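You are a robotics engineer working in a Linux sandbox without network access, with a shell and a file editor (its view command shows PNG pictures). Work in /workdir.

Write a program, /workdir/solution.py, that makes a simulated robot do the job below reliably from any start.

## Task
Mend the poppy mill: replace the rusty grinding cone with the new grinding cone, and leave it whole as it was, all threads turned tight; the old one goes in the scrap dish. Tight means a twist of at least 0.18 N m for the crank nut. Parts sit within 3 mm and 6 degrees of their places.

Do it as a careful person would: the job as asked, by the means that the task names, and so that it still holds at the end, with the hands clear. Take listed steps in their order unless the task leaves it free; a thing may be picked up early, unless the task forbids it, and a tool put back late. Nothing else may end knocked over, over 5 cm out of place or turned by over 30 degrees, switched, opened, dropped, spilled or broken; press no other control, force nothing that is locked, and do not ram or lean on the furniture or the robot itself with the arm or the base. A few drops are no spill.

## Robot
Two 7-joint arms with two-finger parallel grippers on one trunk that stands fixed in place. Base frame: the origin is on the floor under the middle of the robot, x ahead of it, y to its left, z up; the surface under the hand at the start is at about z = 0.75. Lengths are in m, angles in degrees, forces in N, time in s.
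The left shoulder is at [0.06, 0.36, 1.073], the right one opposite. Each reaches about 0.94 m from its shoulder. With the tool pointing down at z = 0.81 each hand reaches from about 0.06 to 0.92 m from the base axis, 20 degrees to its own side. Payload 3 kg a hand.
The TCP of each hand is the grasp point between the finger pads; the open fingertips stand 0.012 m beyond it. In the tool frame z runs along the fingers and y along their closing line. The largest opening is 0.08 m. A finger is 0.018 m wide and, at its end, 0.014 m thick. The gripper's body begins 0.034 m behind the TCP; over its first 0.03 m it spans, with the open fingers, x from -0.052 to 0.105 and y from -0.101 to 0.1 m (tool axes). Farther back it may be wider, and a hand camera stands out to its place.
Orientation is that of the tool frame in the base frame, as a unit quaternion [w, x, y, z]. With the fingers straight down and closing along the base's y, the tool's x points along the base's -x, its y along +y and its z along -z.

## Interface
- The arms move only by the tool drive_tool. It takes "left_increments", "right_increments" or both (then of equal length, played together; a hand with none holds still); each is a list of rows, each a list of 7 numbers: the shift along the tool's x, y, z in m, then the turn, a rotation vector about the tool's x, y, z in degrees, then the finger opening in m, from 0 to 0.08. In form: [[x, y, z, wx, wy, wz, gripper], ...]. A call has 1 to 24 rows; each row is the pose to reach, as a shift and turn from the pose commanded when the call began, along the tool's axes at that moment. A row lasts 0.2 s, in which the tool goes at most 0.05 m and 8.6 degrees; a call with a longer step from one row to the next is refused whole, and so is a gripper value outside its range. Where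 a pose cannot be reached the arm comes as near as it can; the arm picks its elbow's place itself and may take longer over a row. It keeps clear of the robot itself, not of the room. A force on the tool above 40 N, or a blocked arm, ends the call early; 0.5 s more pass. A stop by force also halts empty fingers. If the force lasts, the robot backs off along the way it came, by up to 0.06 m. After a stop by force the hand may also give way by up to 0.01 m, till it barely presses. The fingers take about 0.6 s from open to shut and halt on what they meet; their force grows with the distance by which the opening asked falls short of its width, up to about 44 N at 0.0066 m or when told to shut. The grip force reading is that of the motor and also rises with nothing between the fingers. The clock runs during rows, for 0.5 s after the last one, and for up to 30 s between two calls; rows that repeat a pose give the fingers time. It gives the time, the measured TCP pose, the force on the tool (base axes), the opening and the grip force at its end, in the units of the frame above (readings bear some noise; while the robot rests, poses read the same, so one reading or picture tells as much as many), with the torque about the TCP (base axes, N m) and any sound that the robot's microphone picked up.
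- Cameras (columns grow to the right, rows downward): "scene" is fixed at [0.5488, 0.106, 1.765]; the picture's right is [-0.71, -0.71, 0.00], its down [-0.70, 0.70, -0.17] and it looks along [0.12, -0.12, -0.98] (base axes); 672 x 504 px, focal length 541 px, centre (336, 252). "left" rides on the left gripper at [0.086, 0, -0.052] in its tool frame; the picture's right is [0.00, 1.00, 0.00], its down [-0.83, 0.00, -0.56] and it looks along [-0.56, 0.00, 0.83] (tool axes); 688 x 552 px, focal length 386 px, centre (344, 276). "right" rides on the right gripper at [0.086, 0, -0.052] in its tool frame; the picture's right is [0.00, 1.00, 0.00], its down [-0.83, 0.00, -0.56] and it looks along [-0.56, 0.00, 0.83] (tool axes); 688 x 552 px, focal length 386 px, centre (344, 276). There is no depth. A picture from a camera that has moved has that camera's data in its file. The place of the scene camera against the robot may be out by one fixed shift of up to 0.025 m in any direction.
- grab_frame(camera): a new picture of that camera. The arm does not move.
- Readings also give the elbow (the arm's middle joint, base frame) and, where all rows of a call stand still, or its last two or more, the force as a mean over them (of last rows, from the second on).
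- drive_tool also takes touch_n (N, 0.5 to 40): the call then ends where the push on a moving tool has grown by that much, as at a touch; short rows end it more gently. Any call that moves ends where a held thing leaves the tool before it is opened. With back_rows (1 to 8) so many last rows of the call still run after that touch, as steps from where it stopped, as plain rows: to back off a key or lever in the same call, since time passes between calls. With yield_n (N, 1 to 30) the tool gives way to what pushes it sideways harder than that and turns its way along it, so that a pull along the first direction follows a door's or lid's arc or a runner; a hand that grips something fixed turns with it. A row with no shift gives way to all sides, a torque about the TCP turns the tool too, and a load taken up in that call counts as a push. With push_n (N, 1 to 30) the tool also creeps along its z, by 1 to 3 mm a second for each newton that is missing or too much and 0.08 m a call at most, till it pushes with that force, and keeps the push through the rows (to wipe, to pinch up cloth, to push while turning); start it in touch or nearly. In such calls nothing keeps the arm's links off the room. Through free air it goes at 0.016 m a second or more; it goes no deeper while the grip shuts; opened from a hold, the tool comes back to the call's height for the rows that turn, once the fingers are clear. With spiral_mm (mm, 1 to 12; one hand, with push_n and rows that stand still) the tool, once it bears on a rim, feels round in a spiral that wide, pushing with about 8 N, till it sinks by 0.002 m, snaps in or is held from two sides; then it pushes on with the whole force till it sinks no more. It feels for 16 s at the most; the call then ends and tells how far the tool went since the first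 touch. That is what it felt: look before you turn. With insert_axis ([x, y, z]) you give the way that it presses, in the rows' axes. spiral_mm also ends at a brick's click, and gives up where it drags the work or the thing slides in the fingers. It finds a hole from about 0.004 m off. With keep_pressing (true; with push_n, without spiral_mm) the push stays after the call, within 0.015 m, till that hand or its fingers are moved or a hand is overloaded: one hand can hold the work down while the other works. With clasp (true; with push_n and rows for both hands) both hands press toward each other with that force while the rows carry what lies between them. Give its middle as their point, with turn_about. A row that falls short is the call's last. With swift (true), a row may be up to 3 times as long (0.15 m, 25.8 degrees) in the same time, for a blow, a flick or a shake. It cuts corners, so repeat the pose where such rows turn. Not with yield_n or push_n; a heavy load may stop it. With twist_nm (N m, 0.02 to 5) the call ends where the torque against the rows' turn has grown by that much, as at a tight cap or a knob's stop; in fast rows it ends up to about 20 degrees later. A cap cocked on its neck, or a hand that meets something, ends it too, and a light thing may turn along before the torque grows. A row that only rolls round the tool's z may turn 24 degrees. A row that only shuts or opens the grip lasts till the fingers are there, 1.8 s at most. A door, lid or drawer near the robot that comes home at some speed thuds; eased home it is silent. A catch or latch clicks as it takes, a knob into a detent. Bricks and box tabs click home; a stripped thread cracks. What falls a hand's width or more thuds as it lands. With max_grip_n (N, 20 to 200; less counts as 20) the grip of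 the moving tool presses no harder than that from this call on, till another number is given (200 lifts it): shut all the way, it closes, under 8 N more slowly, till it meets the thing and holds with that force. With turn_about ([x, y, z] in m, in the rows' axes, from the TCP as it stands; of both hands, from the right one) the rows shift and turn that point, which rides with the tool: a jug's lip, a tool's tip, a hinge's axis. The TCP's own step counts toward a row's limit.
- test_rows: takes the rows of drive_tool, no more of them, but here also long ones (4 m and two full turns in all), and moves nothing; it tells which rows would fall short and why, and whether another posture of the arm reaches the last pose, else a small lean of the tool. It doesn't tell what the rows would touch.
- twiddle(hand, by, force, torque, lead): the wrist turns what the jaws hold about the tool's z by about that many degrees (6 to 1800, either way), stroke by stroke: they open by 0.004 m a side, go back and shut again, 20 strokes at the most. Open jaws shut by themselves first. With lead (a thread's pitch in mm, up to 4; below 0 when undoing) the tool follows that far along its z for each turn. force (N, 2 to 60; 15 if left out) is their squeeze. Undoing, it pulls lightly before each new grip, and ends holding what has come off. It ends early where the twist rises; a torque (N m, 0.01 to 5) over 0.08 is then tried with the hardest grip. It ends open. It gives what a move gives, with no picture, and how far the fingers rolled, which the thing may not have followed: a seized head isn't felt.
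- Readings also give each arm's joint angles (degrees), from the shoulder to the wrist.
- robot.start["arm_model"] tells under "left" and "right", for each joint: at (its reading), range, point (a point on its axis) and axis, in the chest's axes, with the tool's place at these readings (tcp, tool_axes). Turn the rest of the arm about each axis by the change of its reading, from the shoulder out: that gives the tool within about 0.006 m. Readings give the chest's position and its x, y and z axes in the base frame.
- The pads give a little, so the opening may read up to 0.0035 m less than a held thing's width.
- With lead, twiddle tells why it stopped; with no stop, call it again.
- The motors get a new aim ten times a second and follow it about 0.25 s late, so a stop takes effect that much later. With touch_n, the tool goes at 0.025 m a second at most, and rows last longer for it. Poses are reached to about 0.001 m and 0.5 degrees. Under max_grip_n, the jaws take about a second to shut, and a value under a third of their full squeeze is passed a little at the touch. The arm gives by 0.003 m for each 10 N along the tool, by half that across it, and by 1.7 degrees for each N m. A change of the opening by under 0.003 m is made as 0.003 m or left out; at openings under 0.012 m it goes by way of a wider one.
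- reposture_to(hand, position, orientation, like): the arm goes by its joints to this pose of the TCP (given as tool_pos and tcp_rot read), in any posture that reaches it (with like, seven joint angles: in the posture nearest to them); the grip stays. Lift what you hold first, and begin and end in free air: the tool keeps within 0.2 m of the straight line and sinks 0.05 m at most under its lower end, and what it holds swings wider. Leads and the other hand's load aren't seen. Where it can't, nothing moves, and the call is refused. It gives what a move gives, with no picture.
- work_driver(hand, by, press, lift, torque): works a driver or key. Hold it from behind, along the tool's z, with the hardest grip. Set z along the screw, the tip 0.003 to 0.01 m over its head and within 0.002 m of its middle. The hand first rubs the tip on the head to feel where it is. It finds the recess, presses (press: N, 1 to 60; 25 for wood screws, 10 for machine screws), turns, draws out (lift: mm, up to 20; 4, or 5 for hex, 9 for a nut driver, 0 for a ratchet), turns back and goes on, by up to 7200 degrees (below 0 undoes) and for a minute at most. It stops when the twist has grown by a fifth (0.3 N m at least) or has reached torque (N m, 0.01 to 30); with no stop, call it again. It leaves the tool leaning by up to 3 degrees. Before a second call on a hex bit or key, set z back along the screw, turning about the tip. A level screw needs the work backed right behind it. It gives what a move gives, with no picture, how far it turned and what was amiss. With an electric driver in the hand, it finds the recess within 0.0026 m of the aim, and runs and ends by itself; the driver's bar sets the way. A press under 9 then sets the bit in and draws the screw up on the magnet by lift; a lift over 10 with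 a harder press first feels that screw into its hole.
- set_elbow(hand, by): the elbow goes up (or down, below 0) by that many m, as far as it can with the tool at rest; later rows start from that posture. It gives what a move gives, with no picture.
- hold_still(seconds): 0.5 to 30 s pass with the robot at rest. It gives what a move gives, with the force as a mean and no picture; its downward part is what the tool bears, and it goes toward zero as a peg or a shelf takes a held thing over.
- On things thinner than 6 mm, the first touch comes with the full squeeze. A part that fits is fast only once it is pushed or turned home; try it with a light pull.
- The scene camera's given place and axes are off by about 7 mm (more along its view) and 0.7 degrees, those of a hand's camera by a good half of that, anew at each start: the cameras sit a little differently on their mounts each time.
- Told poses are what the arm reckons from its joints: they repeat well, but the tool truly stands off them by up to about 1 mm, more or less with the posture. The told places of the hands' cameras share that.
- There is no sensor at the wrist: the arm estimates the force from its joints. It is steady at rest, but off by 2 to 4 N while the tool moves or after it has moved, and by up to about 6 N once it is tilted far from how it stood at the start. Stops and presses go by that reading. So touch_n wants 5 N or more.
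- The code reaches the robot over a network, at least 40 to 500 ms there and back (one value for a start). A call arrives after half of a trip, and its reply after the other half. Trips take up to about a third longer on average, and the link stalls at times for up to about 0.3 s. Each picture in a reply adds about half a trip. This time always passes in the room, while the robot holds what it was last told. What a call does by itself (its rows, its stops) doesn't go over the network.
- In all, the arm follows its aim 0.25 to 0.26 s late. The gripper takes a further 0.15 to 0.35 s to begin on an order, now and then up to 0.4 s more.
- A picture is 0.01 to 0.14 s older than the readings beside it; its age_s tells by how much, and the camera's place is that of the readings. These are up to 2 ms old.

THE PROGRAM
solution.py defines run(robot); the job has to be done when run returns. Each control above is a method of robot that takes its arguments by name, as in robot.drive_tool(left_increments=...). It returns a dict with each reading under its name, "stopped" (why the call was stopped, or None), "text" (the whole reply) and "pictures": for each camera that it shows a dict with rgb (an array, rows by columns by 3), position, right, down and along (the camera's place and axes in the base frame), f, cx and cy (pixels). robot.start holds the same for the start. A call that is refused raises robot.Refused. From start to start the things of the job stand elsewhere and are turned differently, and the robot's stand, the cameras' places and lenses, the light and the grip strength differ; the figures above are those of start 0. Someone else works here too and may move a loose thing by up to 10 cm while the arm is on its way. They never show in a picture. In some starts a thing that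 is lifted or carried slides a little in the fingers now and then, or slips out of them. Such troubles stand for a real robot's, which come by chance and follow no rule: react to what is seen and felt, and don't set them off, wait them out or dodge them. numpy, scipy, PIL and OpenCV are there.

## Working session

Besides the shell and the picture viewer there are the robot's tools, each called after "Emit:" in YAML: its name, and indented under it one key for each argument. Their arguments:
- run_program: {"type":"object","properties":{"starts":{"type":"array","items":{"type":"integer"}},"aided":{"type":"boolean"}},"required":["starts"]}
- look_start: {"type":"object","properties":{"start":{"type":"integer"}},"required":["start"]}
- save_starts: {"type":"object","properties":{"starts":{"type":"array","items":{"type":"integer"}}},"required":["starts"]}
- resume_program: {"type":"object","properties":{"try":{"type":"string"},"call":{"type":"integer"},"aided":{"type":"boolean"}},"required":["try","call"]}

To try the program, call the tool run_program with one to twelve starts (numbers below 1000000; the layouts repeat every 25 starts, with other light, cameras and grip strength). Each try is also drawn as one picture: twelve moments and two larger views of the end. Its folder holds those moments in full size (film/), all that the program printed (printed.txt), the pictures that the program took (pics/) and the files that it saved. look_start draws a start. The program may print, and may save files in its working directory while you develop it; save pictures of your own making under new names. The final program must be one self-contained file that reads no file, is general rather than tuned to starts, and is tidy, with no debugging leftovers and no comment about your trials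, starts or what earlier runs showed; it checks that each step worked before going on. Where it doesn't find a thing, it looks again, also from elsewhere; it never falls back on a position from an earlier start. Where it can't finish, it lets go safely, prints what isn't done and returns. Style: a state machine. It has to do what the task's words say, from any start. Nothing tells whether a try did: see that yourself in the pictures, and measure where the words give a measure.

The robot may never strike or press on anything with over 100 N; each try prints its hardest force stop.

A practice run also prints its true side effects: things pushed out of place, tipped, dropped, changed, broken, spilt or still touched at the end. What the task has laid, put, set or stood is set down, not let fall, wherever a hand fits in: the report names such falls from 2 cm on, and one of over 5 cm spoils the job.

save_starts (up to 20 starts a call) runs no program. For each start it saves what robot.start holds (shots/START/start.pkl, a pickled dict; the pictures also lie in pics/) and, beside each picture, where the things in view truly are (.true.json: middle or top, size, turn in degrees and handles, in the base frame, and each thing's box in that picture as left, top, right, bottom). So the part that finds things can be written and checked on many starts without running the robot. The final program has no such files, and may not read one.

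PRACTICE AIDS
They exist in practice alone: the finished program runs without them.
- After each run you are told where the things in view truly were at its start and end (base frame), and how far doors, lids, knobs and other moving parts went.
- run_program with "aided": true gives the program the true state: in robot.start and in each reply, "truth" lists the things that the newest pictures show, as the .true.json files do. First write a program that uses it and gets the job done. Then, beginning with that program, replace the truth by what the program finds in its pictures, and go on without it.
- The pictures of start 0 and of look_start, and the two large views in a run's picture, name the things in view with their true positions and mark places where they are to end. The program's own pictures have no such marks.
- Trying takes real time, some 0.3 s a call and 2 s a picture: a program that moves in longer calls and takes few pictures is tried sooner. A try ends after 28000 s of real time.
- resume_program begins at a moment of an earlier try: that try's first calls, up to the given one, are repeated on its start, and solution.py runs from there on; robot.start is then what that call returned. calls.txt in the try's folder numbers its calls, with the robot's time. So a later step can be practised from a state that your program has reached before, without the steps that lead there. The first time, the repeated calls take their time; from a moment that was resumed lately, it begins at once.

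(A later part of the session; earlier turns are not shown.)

View /workdir/dev/m1.png

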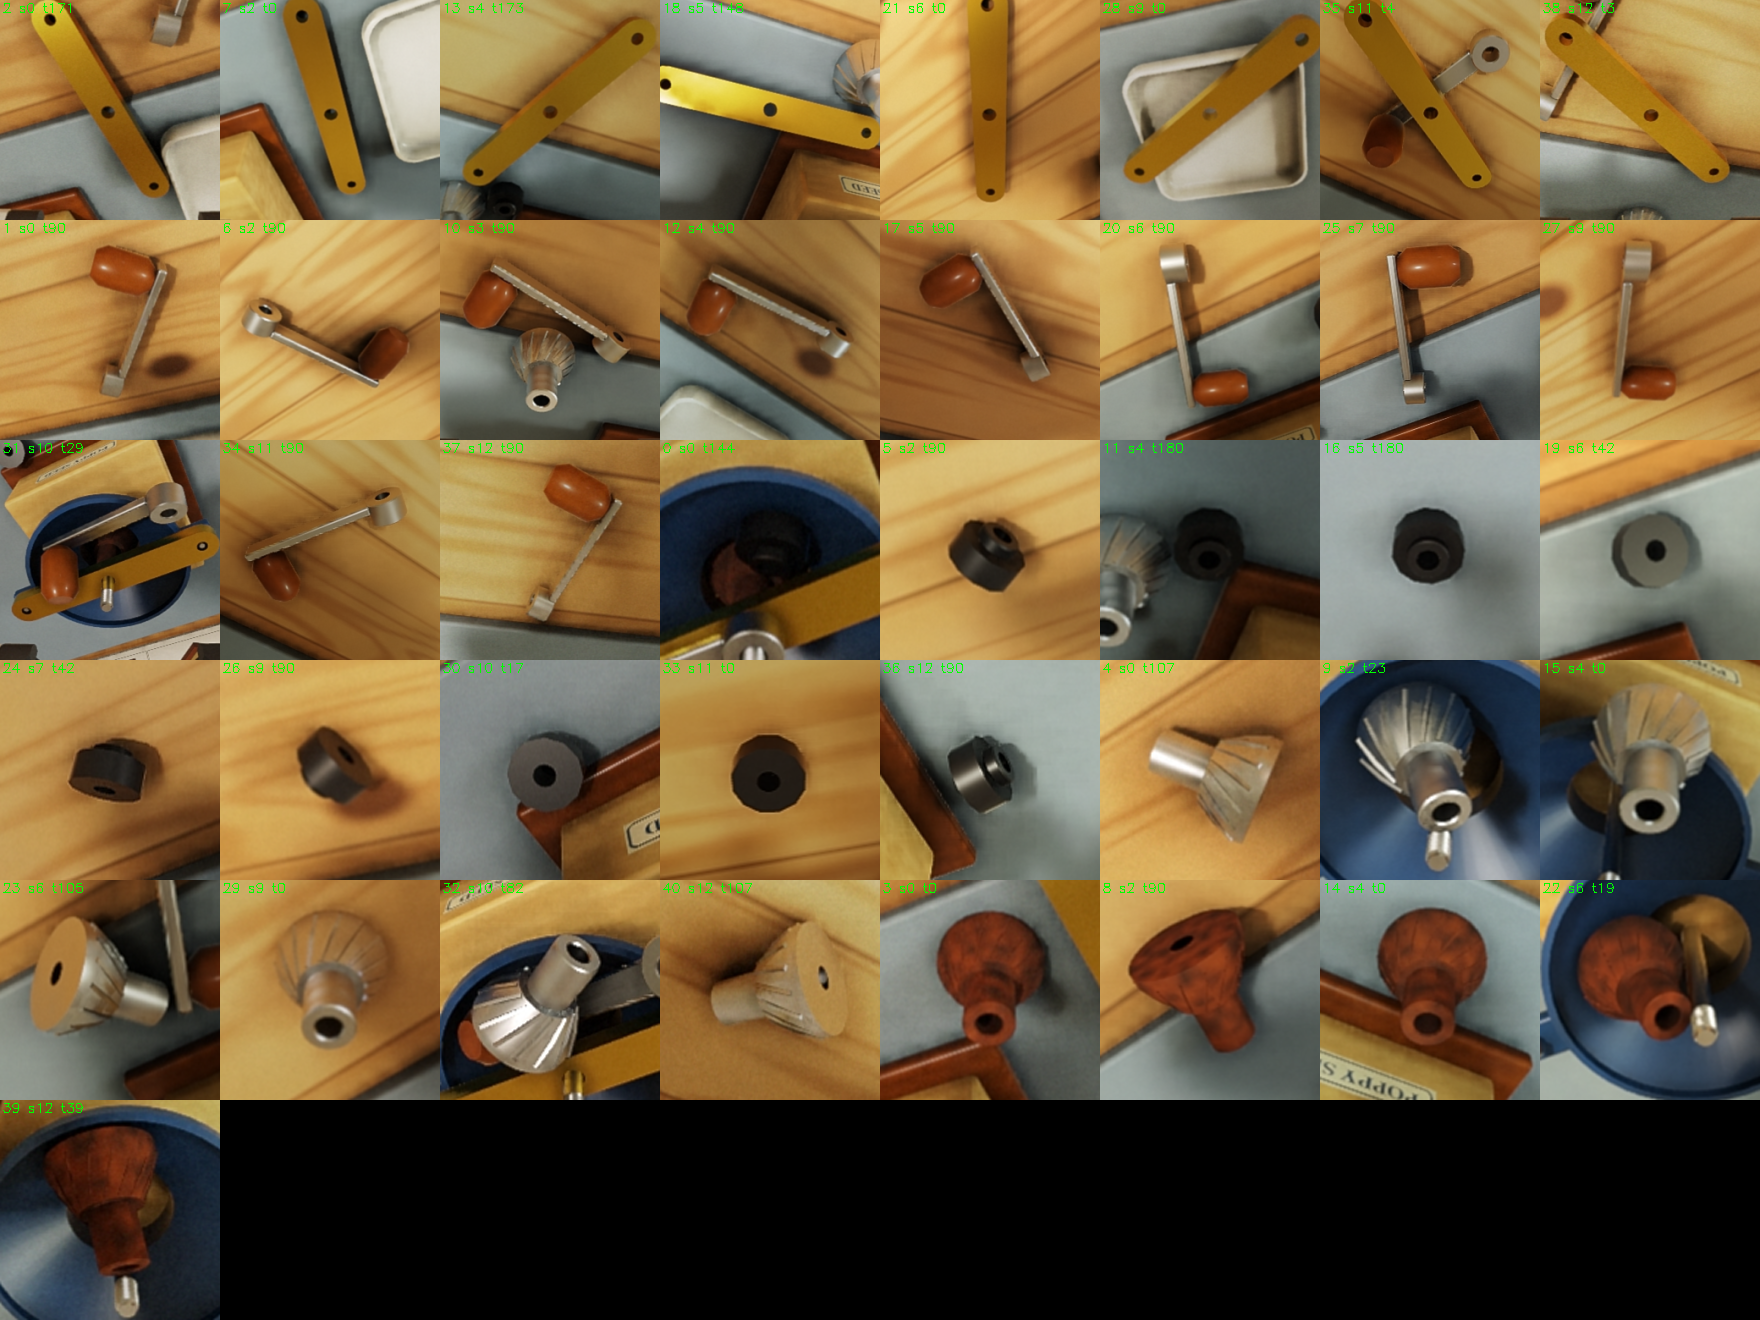

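```bash
cd /workdir; ls; ls dev dev/src; wc -l dev/src/*; cat dev/build.sh; ls runs | tail -30
```

```text
__pycache__
dev
pics
runs
shots
solution.py
start0
dev:
a.py
ba.py
ba1.pkl
ba2.pkl
ba2.py
ba3.pkl
ba3.py
ba4.pkl
ba4.py
ba5.pkl
ba5.py
ba6.pkl
ba6.py
build.sh
c.png
cal.py
drops.py
ds.py
e1.py
e10.py
e2.py
e3.py
e4.py
e5.py
e6.py
e7.py
e8.py
e9.py
elib.py
hook.py
lib0.py
lk.py
m1.png
m2.png
mock.py
mont.py
old
ov.py
prod.py
scan.py
src
t1.py
t2.py
t3.py
t4.py
t5.py
t6.py
t7.py

dev/src:
00_head.py
10_geom.py
20_shape.py
30_view.py
40_find.py
50_arm.py
60_plan.py
65_recognise.py
68_search.py
70_job.py
   15 dev/src/00_head.py
   98 dev/src/10_geom.py
  182 dev/src/20_shape.py
  204 dev/src/30_view.py
  101 dev/src/40_find.py
  161 dev/src/50_arm.py
  219 dev/src/60_plan.py
   66 dev/src/65_recognise.py
   78 dev/src/68_search.py
  443 dev/src/70_job.py
 1567 total
#!/bin/bash
cd /workdir/dev
cat src/*.py > /workdir/solution.py
for f in "$@"; do cat $f >> /workdir/solution.py; done
python -m py_compile /workdir/solution.py && wc -l /workdir/solution.py
009_start6
009_start7
009_start8
009_start9
010_start0
010_start1
010_start18
010_start19
010_start21
010_start8
011_start0
011_start1
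011_start18
011_start8
012_start18
013_start1
013_start18
014_start0
014_start1
014_start10
014_start11
014_start12
014_start2
014_start3
014_start4
014_start5
014_start6
014_start7
014_start9
015_start5
```

```bash
cd /workdir/dev/src; cat 00_head* 10_geom* 20_shape* 30_view*
```

```text
"""Mends the poppy mill: a new grinding cone goes in, the rusty one goes to the scrap dish.

Things are found by fitting edge models of them to the pictures. A state machine takes the parts off and puts
them back one by one; it looks before each grasp and each fit, and checks each step before the next.
"""

import copy
import itertools

import cv2
import numpy as np
from scipy.spatial.transform import Rotation

MM = 0.001
UP = np.array([0.0, 0.0, 1.0])


# ---------------------------------------------------------------- geometry

def vec(*values):
    return np.array(values, float)


def unit(v):
    return v / max(np.linalg.norm(v), 1e-12)


def span(a, b):
    """Distance between two places, seen from above."""
    return float(np.hypot(a[0] - b[0], a[1] - b[1]))


def wrap(degrees, period=360.0):
    return (degrees + period / 2) % period - period / 2


def turn(rotvec):
    """Rotation matrix of a rotation vector in degrees."""
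    return cv2.Rodrigues(np.radians(np.asarray(rotvec, float)))[0]


def turn_of(matrix):
    return Rotation.from_matrix(matrix).as_rotvec(degrees=True)


def about_z(degrees):
    return turn([0, 0, degrees])


def angle_between(a, b):
    return float(np.degrees(np.arctan2(np.linalg.norm(np.cross(a, b)), a @ b)))


def swing(a, b):
    """The shortest rotation that takes the direction a to b."""
    axis = np.cross(a, b)
    if np.linalg.norm(axis) < 1e-9:
        axis = np.cross(a, [0.36, 0.8, 0.48])
    return turn(unit(axis) * angle_between(a, b))


def grid(*axes):
    return np.stack(np.meshgrid(*axes, indexing="ij"), axis=-1).reshape(-1, len(axes)).astype(float)


def ticks(half, step):
    n = int(round(half / step))
    return np.arange(-n, n + 1) * step


class Pose:
    def __init__(self, p=(0, 0, 0), R=None):
        self.p = np.array(p, float)
        self.R = np.eye(3) if R is None else np.array(R, float)

    def __matmul__(self, other):
        return Pose(self.p + self.R @ other.p, self.R @ other.R)

    def __call__(self, points):
        return np.asarray(points, float) @ self.R.T + self.p

    def inverse(self):
        return Pose(-self.R.T @ self.p, self.R.T)

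    def shifted(self, by):
        return Pose(self.p + by, self.R)

    def raised(self, by):
        return self.shifted(UP * by)

    def at_height(self, z):
        return self.raised(z - self.p[2])

    def turned(self, degrees):
        """Turned about the vertical through its origin."""
        return Pose(self.p, about_z(degrees) @ self.R)

    def nudged(self, step):
        """Shifted (m) and turned (degrees) along and about its own axes."""
        return self @ Pose(step[:3], turn(step[3:6]))

    @property
    def axis(self):
        return self.R[:, 2]

    @property
    def yaw(self):
        x = swing(self.axis, UP) @ self.R[:, 0]
        return float(np.degrees(np.arctan2(x[1], x[0])))

    @property
    def tilt(self):
        return angle_between(self.axis, UP)


# ---------------------------------------------------------------- shapes (built in mm, kept in m)

class Shape:
    """A rigid thing: the edges that pictures show of it, and the convex solids that it fills."""

    def __init__(self):
        self.points, self.tangents, self.weights = np.zeros((0, 3)), np.zeros((0, 3)), np.zeros(0)
        self.normals, self.offsets, self.firsts = np.zeros((0, 3)), np.zeros(0), []
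        self.rounds = []

    def edges(self, points, tangents, weight):
        self.points = np.vstack([self.points, points * MM])
        self.tangents = np.vstack([self.tangents, np.broadcast_to(tangents, points.shape)])
        self.weights = np.append(self.weights, np.full(len(points), float(weight)))
        return self

    def circle(self, r, z, n, at=(0, 0), arc=(0, 360), weight=1):
        a = np.radians(arc[0] + (np.arange(n) + 0.5) * (arc[1] - arc[0]) / n)
        points = np.c_[at[0] + r * np.cos(a), at[1] + r * np.sin(a), np.full(n, z)]
        return self.edges(points, np.c_[-np.sin(a), np.cos(a), np.zeros(n)], weight)

    def line(self, a, b, n, weight=1):
        a, b = vec(*a), vec(*b)
        return self.edges(a + np.outer((np.arange(n) + 0.5) / n, b - a), unit(b - a), weight)

    def rectangle(self, half_x, half_y, z, n, corner, weight=1):
        for s in (-1, 1):
            self.line((corner - half_x, s * half_y, z), (half_x - corner, s * half_y, z), n, weight)
            self.line((s * half_x, corner - half_y, z), (s * half_x, half_y - corner, z), n, weight)
        return self

    def solid(self, normals, offsets):
        lengths = np.linalg.norm(normals, axis=1)
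        self.firsts.append(len(self.offsets))
        self.normals = np.vstack([self.normals, normals / lengths[:, None]])
        self.offsets = np.append(self.offsets, offsets / lengths * MM)
        return self

    def box(self, a, b):
        return self.solid(np.vstack([np.eye(3), -np.eye(3)]), np.r_[np.maximum(a, b), -np.minimum(a, b)])

    def round(self, r0, z0, r1, z1, n=0, at=(0, 0), weight=1):
        """A solid of revolution, with n edge points on each side of its outline."""
        slope = (r1 - r0) / (z1 - z0)
        a = np.radians(np.arange(0, 360, 22.5))
        sides = np.c_[np.cos(a), np.sin(a), np.full(len(a), -slope)]
        if n:
            self.rounds.append((r0 * MM, z0 * MM, r1 * MM, z1 * MM, n, vec(*at) * MM, weight))
        return self.solid(np.vstack([sides, UP, -UP]), np.r_[0.98 * r0 - slope * z0 + sides[:, :2] @ at, z1, -z0])

    def wall(self, r0, z0, r1, z1, thickness):
        """A round wall, hollow within; the radii are those of its inner face."""
        slope = (r1 - r0) / (z1 - z0)
        for a in np.arange(0, 360, 22.5):
            faces = [vec(-1, 0, slope), vec(1, 0, -slope), vec(-0.2, 1, 0), vec(-0.2, -1, 0), UP, -UP]
            inner = r0 - slope * z0
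            self.solid(np.array(faces) @ about_z(a).T, vec(-inner, inner + thickness, 0, 0, z1, -z0))
        return self

    def distance(self, points):
        """Distance of each point from the solids, on the safe side; below zero within them."""
        return np.maximum.reduceat(points @ self.normals.T - self.offsets, self.firsts, axis=1).min(axis=1)

    def last_hit(self, starts, ends):
        """How far along each line (0 to 1) it last leaves a solid; 0 where it meets none."""
        room = self.offsets - 0.3 * MM - starts @ self.normals.T
        rate = (ends - starts) @ self.normals.T
        t = room / np.where(np.abs(rate) < 1e-12, 1e-12, rate)
        enter = np.maximum.reduceat(np.where(rate < -1e-12, t, 0), self.firsts, axis=1)
        leave = np.minimum.reduceat(np.where(rate >= -1e-12, t, 1), self.firsts, axis=1)
        return np.where(np.maximum(enter, 0) < leave, np.minimum(leave, 1), 0).max(axis=1)

    def hides(self, points, eye):
        return self.last_hit(points, eye) > 0 if self.firsts else np.zeros(len(points), bool)

    def outline(self, eye):
        """Points, tangents and weights of the edges that an eye sees; all in the shape's own frame."""
        points, tangents, weights = [self.points], [self.tangents], [self.weights]
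        for r0, z0, r1, z1, n, at, weight in self.rounds:
            away = eye[:2] - at
            cosine = (r0 + (r1 - r0) / (z1 - z0) * (eye[2] - z0)) / max(np.linalg.norm(away), 1e-9)
            for s in (-1, 1) if abs(cosine) < 0.9 else ():
                a = np.arctan2(away[1], away[0]) + s * np.arccos(cosine)
                out = vec(np.cos(a), np.sin(a))
                low, high = np.r_[at + r0 * out, z0], np.r_[at + r1 * out, z1]
                points.append(low + np.outer((np.arange(n) + 0.5) / n, high - low))
                tangents.append(np.tile(unit(high - low), (n, 1)))
                weights.append(np.full(n, float(weight)))
        points = np.vstack(points)
        seen = ~self.hides(points, eye)
        return points[seen], np.vstack(tangents)[seen], np.concatenate(weights)[seen]


def pad_edges(gap):
    """The dark finger pads in the tool's frame, as the hand's camera sees them."""
    shape = Shape()
    for s in (-1, 1):
        y = s * (gap / 2 / MM + vec(1.5, 2, 6.5, 7.88, 8.98))
        shape.line((9.89, y[1], 8.65), (9.89, y[3], 8.65), 8).line((9.89, y[4], -4), (9.89, y[4], 8), 10)
        shape.line((7, y[3], -6.22), (-6, y[3], -6.22), 10).line((-7.4, y[0], -6.22), (-7.4, y[2], -6.22), 8)
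        shape.line((9.89, y[1], -6.22), (9.89, y[2], -6.22), 4, 0.5)
    return shape


def finger_boxes(gap):
    """Opposite corners (mm) of the boxes that the fingers fill in the tool's frame."""
    half = gap / 2 / MM
    return [(vec(-8.5, s * (half + inner), low), vec(10.5, s * (half + outer), high)) for s in (-1, 1)
            for inner, outer, low, high in ((0, 14.5, -7, 9.5), (8, 26, -20, -6), (14, 32, -34, -20))]


def fingers_shape(gap):
    """The room that the fingers take up, with points all over them."""
    shape, half = Shape(), gap / 2 / MM
    for s in (-1, 1):
        for inner, outer, low, high in ((0, 14, -7, 12), (8, 24, -20, -7), (14, 30, -34, -20)):
            a, b = vec(-9, s * (half + inner), low), vec(9, s * (half + outer), high)
            shape.box(a, b).edges(grid(np.linspace(a[0], b[0], 3), np.linspace(a[1], b[1], 3), [high]), UP, 0)
    return shape


def palm_shape():
    shape = Shape().box((-52, -101, -150), (105, 101, -34))
    return shape.edges(grid(np.linspace(-52, 105, 7), np.linspace(-101, 101, 9), [-34, -64]), UP, 0)


def mill_shape():
    """The mill without its loose parts: origin under the spindle, x toward the crank's side of the bridge."""
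    shape = Shape().circle(57.93, 104.93, 56).circle(54.85, 104.93, 56).circle(57.98, 99.3, 56)
    shape.rectangle(74.85, 74.85, 7.4, 8, 8, 0.5).rectangle(61.85, 61.85, 58, 8, 8, 0.5)
    shape.box((-74, -74, 0), (74, 74, 7.4)).box((-61.5, -61.5, 0), (61.5, 61.5, 58)).round(26, 58, 26, 76)
    shape.wall(23.8, 76, 55.2, 101, 3).wall(55.2, 99.6, 55.2, 105, 1.5).round(4, 60, 4, 140)
    for s in (-1, 1):
        shape.box((s * 58, -8, 98), (s * 76, 8, 105)).round(3, 105, 2, 114, at=(s * 67, 0))
        shape.line((s * 76, -8, 105), (s * 76, 8, 105), 3, 0).circle(1.7, 114, 2, (s * 67, 0), weight=0)
    return shape.circle(2.7, 140, 8, weight=0)


def dish_shape():
    shape = Shape().rectangle(54.6, 54.6, 17, 10, 16).rectangle(51.8, 51.8, 17.6, 10, 16, 0.5)
    for k, at in enumerate(((39, 39), (-39, 39), (-39, -39), (39, -39))):
        shape.circle(15.6, 17, 4, at, (90 * k, 90 * k + 90))
    for s in (-1, 1):
        shape.box((s * 52, -50, 0), (s * 54, 50, 17)).box((-50, s * 52, 0), (50, s * 54, 17))
    return shape.box((-50, -50, 0), (50, 50, 4))


def cone_shape():
    shape = Shape().circle(8.35, 44, 28).circle(9, 43.2, 20).circle(4.5, 43.6, 20).circle(12, 22, 20).circle(21, 0.2, 36)
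    return shape.round(8.97, 22, 8.97, 43.2, 8).round(9, 43.2, 8.4, 43.85).round(21, 0.2, 12, 22, 4, weight=0.5)


def bridge_shape():
    shape = Shape().circle(4.45, 9, 16).circle(4.45, 0, 16).box((-67, -11, 0), (67, 11, 9))
    for s in (-1, 1):
        for z in (0, 9):
            shape.line((-66, s * 11.05, z), (66, s * 11.05, z), 16, 0.6)
            shape.circle(11, z, 10, (s * 67, 0), (-90 * s, 180 - 90 * s)).circle(3.45, z, 12, (s * 67, 0))
        shape.round(11, 0, 11, 9, at=(s * 67, 0))
    return shape


def crank_shape():
    shape = Shape().circle(10.35, 14, 32).circle(11, 13.2, 24).circle(4.5, 13.6, 16).circle(11, 0.5, 24)
    shape.round(11, 0.5, 11, 13.2, 4).round(11, 13.2, 10.4, 13.85).box((10, -6.5, 0.3), (89, 6.5, 4))
    for s in (-1, 1):
        shape.line((13, s * 7, 3.8), (70, s * 7, 3.8), 14).line((13, s * 5.75, 5), (70, s * 5.75, 5), 7)
    shape.circle(11.8, 13, 8, (82, 0), weight=0).circle(11.8, 35, 8, (82, 0), weight=0).circle(7, 0.3, 4, (82, 0), weight=0)
    shape.circle(7.7, 42, 16, (82, 0)).round(11.8, 13, 11.8, 35, 7, (82, 0))
    return shape.round(11.8, 35, 7.8, 42, 2, (82, 0)).round(7.5, 6, 11.8, 13, 2, (82, 0))


def nut_shape():
    shape = Shape().circle(13.72, 16, 36).circle(4.25, 16, 16).circle(13.8, 6, 36).circle(4.25, 0, 16)
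    return shape.round(13.75, 6, 13.75, 16, 4).round(11, 0, 13.75, 6, 2).circle(11, 0, 24, weight=0.5)


PALM, MILL, DISH = palm_shape(), mill_shape(), dish_shape()
CONE, BRIDGE, CRANK, NUT = cone_shape(), bridge_shape(), crank_shape(), nut_shape()
BOARD = Shape().rectangle(340, 165, -1, 16, 10).box((-340, -165, -12), (340, 165, -1))


# ---------------------------------------------------------------- pictures

def sample(image, uv):
    """Bilinear look-up at pixel places of shape (rows, columns, 2); zero outside the picture."""
    uv = uv.astype(np.float32, copy=False)
    if not uv.size:
        return np.zeros(uv.shape[:2] + image.shape[2:], np.float32)
    return np.concatenate([cv2.remap(image, uv[i:i + 30000], None, cv2.INTER_LINEAR) for i in range(0, len(uv), 30000)])


def told_camera(picture):
    u, _, v = np.linalg.svd(np.c_[picture["right"], picture["down"], picture["along"]])
    return Pose(picture["position"], u @ v)


class View:
    """One picture with its camera; that of a hand also knows where the tool and its fingers stood."""

    def __init__(self, picture, camera, tool=None, gap=0.0):
        self.rgb = np.asarray(picture["rgb"], np.float32)
        self.smooth = cv2.GaussianBlur(self.rgb, (0, 0), 0.7)
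        self.camera, self.tool, self.gap = camera, tool, gap
        self.f = float(picture["f"])
        self.centre = vec(picture["cx"] - 0.5, picture["cy"] - 0.5)
        self.size = vec(self.rgb.shape[1], self.rgb.shape[0])
        self.free = np.ones(self.rgb.shape[:2], np.float32)
        self.bare, self.fields = self, {}

    def masked(self):
        """The same view with the fingers blanked out; it keeps this one as bare."""
        view = copy.copy(self)
        view.bare, view.free, view.fields = self, self.free.copy(), {}
        for a, b in finger_boxes(self.gap):
            corners = self.project(self.tool(grid(*zip(a, b)) * MM))
            cv2.fillConvexPoly(view.free, cv2.convexHull(np.round(corners).astype(np.int32)), 0)
        return view

    def project(self, points, camera=None):
        camera = camera or self.camera
        q = (points - camera.p) @ camera.R
        return self.centre + self.f * q[..., :2] / np.maximum(q[..., 2:], 1e-3)

    def ground(self, uv, z):
        """Where the rays of these pixels meet the level plane at height z."""
        xy = (np.asarray(uv, float) - self.centre) / self.f
        rays = np.concatenate([xy, np.ones(xy.shape[:-1] + (1,))], axis=-1) @ self.camera.R.T
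        return self.camera.p + rays * (z - self.camera.p[2]) / rays[..., 2:]

    def pixel(self, point):
        """The width that a pixel covers at that point."""
        return float(np.linalg.norm(point - self.camera.p)) / self.f

    def sees(self, points, others=()):
        uv = self.project(points)
        seen = ((uv > 3) & (uv < self.size - 4)).all(axis=1) & (sample(self.free, uv[None])[0] > 0.9)
        for shape, pose in others:
            back = pose.inverse()
            seen &= ~shape.hides(back(points), back(self.camera.p))
        return seen

    def edges(self, shape, pose):
        """The shape's outline from here: points in its own frame, their pixels, pixel normals and weights."""
        points, tangents, weights = shape.outline(pose.inverse()(self.camera.p))
        uv = self.project(pose(points))
        along = self.project(pose(points + 0.1 * MM * tangents)) - uv
        along /= np.maximum(np.linalg.norm(along, axis=1, keepdims=True), 1e-9)
        return points, uv, np.c_[-along[:, 1], along[:, 0]], weights

    def field(self, blur):
        """Edge direction at each pixel as cosine and sine of twice its angle, fading where the edge is faint."""
        if 0 not in self.fields:
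            image = np.log(cv2.GaussianBlur(self.rgb, (0, 0), 1.0) + 40)
            gx, gy = (cv2.Sobel(image, -1, *d, scale=0.125) for d in ((1, 0), (0, 1)))
            xx, yy, xy = (gx * gx).mean(axis=2), (gy * gy).mean(axis=2), (gx * gy).mean(axis=2)
            self.fields[0] = np.dstack([xx - yy, 2 * xy]) * (self.free / (xx + yy + 0.012 ** 2))[..., None]
        if blur not in self.fields:
            self.fields[blur] = cv2.GaussianBlur(self.fields[0], (0, 0), blur)
        return self.fields[blur]

    def agreement(self, uv, normals, blur=0):
        """From -1 to 1 for each place: how well the picture shows an edge with that normal there."""
        field = sample(self.field(blur), uv)
        x, y = normals.astype(np.float32).T
        return field[..., 0] * (x * x - y * y) + field[..., 1] * (2 * x * y)

    def edge_offsets(self, uv, normals, reach):
        """Distance along each normal to the likeliest edge within reach, and how clear that edge is."""
        steps = np.arange(-reach - 1, reach + 1.01, 0.5)
        line = uv[:, None] + steps[None, :, None] * normals[:, None]
        side = np.c_[-normals[:, 1], normals[:, 0]][:, None]
        profile = sum(sample(self.smooth, line + k * side) for k in (-1.2, 0, 1.2)) / 3
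        slope = np.linalg.norm(profile[:, 2:] - profile[:, :-2], axis=2)
        contrast = (slope / (profile[:, 1:-1].mean(axis=2) + 40))[:, 1:-1]
        middle = slope[:, 1:-1]
        clear = ((middle >= slope[:, :-2]) & (middle > slope[:, 2:])) * contrast / (contrast + 0.06)
        rows = np.arange(len(uv))
        best = (clear * np.exp(-0.5 * (steps[2:-2] / (0.8 * reach)) ** 2)).argmax(axis=1)
        a, b, c = (slope[rows, best + k] for k in range(3))
        fraction = np.clip(0.5 * (a - c) / np.minimum(a - 2 * b + c, -1e-6), -0.5, 0.5)
        return steps[2:-2][best] + 0.5 * fraction, clear[rows, best] ** 2

    def colour(self, points, others=()):
        """The median colour at those of the points that are in sight, or None."""
        points = points[self.sees(points, others)]
        return np.median(sample(self.smooth, self.project(points)[None])[0], axis=0) if len(points) else None


def sweep(view, shape, pose, shifts, blur=0):
    """How well the shape's edges agree with the picture, for each shift of its pose."""
    points, _, normals, weights = view.edges(shape, pose)
    q = ((pose(points) - view.camera.p) @ view.camera.R).astype(np.float32)
    moves = (shifts @ view.camera.R).astype(np.float32)
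    scale = np.float32(view.f) / np.maximum(q[:, 2] + moves[:, 2:], np.float32(1e-3))
    uv = np.dstack([(q[:, k] + moves[:, k:k + 1]) * scale + np.float32(view.centre[k]) for k in (0, 1)])
    return view.agreement(uv, normals, blur) @ (weights / max(weights.sum(), 1)).astype(np.float32)


def support(views, shape, pose, others=()):
    """From 0 to 1: how much of the shape's outline the pictures show at this pose."""
    found = total = 0.0
    for view in views:
        points, uv, normals, weights = view.edges(shape, pose)
        seen = view.sees(pose(points), others)
        near = uv[None] + vec(-0.8, 0, 0.8)[:, None, None] * normals[None]
        found += np.clip(view.agreement(near, normals).max(axis=0), -0.3, 0.8) / 0.8 @ (weights * seen)
        total += max(weights @ seen, 0.6 * weights.sum())
    return found / max(total, 1e-9)


def adjust(poses, spreads, sightings, reaches):
    """Moves the poses till the pictures' edges fit; spreads tell how far each may be off (m, degrees).

    sightings(poses) lists what is seen as (view, camera, shape, pose, things in the way).
    """
    spreads = np.concatenate(spreads)
    free = np.flatnonzero(spreads)
    x = np.zeros(len(spreads))

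    def moved(x):
        return [pose.nudged((x * spreads)[6 * i:6 * i + 6]) for i, pose in enumerate(poses)]

    for reach in reaches:
        probes = [sightings(moved(x + 0.01 * np.eye(len(x))[k])) for k in free]
        hessian, gradient = np.eye(len(free)), -x[free]
        for i, (view, camera, shape, pose, others) in enumerate(sightings(moved(x))):
            view.camera = camera
            edges = view.edges(shape, pose)
            seen = view.sees(pose(edges[0]), others)
            if not seen.any():
                continue
            points, uv, normals, weights = (a[seen] for a in edges)
            offsets, clear = view.edge_offsets(uv, normals, reach)
            weights = 2 * weights * clear / (1 + (offsets / (0.4 * reach)) ** 2) ** 2
            slopes = np.array([((view.project(probe[i][3](points), probe[i][1]) - uv) * normals).sum(axis=1) / 0.01
                               for probe in probes])
            hessian += (slopes * weights) @ slopes.T
            gradient += (slopes * weights) @ offsets
        x[free] += np.linalg.solve(hessian, gradient)
    return moved(x)


def spread(level, height, tilt, yaw):
    return vec(level * MM, level * MM, height * MM, tilt, tilt, yaw)


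def refine(views, shape, pose, spreads, others=(), reaches=(5, 4, 3, 2, 2), pivot=None):
    """The pose that fits the views best; it moves along and about the axes of the pivot."""
    pivot = pivot or Pose(pose.p)
    rest = pivot.inverse() @ pose
    return adjust([pivot], [spreads], lambda moved: [(v, v.camera, shape, moved[0] @ rest, others) for v in views],
                  reaches)[0] @ rest


def hunt(view, shape, poses, radius, keep, coarse=2.0):
    """The best of the given poses, each shifted over the level within radius: a list of (score, pose)."""
    found = []
    for pose in poses:
        step = coarse * view.pixel(pose.p)
        tiles = int(np.ceil(radius / (45 * step)))
        half = radius / tiles
        shifts = grid(ticks(half, step), ticks(half, step), [0])
        for middle in grid(*2 * [np.linspace(half - radius, radius - half, tiles)], [0]):
            uv = view.project(pose.p + middle)
            if (uv < -130).any() or (uv > view.size + 130).any():
                continue
            scores = sweep(view, shape, pose.shifted(middle), shifts, coarse / 2 if coarse > 1.2 else 0)
            for _ in range(min(keep, 3)):
                best = scores.argmax()
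                found.append((float(scores[best]), pose.shifted(middle + shifts[best])))
                scores[np.abs(shifts - shifts[best]).max(axis=1) < 4.5 * step] = -1
    return distinct(found, shape, keep, 4 * coarse * view.pixel(poses[0].p))


def distinct(found, shape, keep, apart):
    """The best finds that don't repeat each other."""
    kept, probe = [], shape.points[::max(1, len(shape.points) // 16)]
    for score, pose in sorted(found, key=lambda find: -find[0]):
        if all(np.linalg.norm(pose(probe) - other(probe), axis=1).max() > apart for _, other in kept):
            kept.append((score, pose))
            if len(kept) == keep:
                break
    return kept
```

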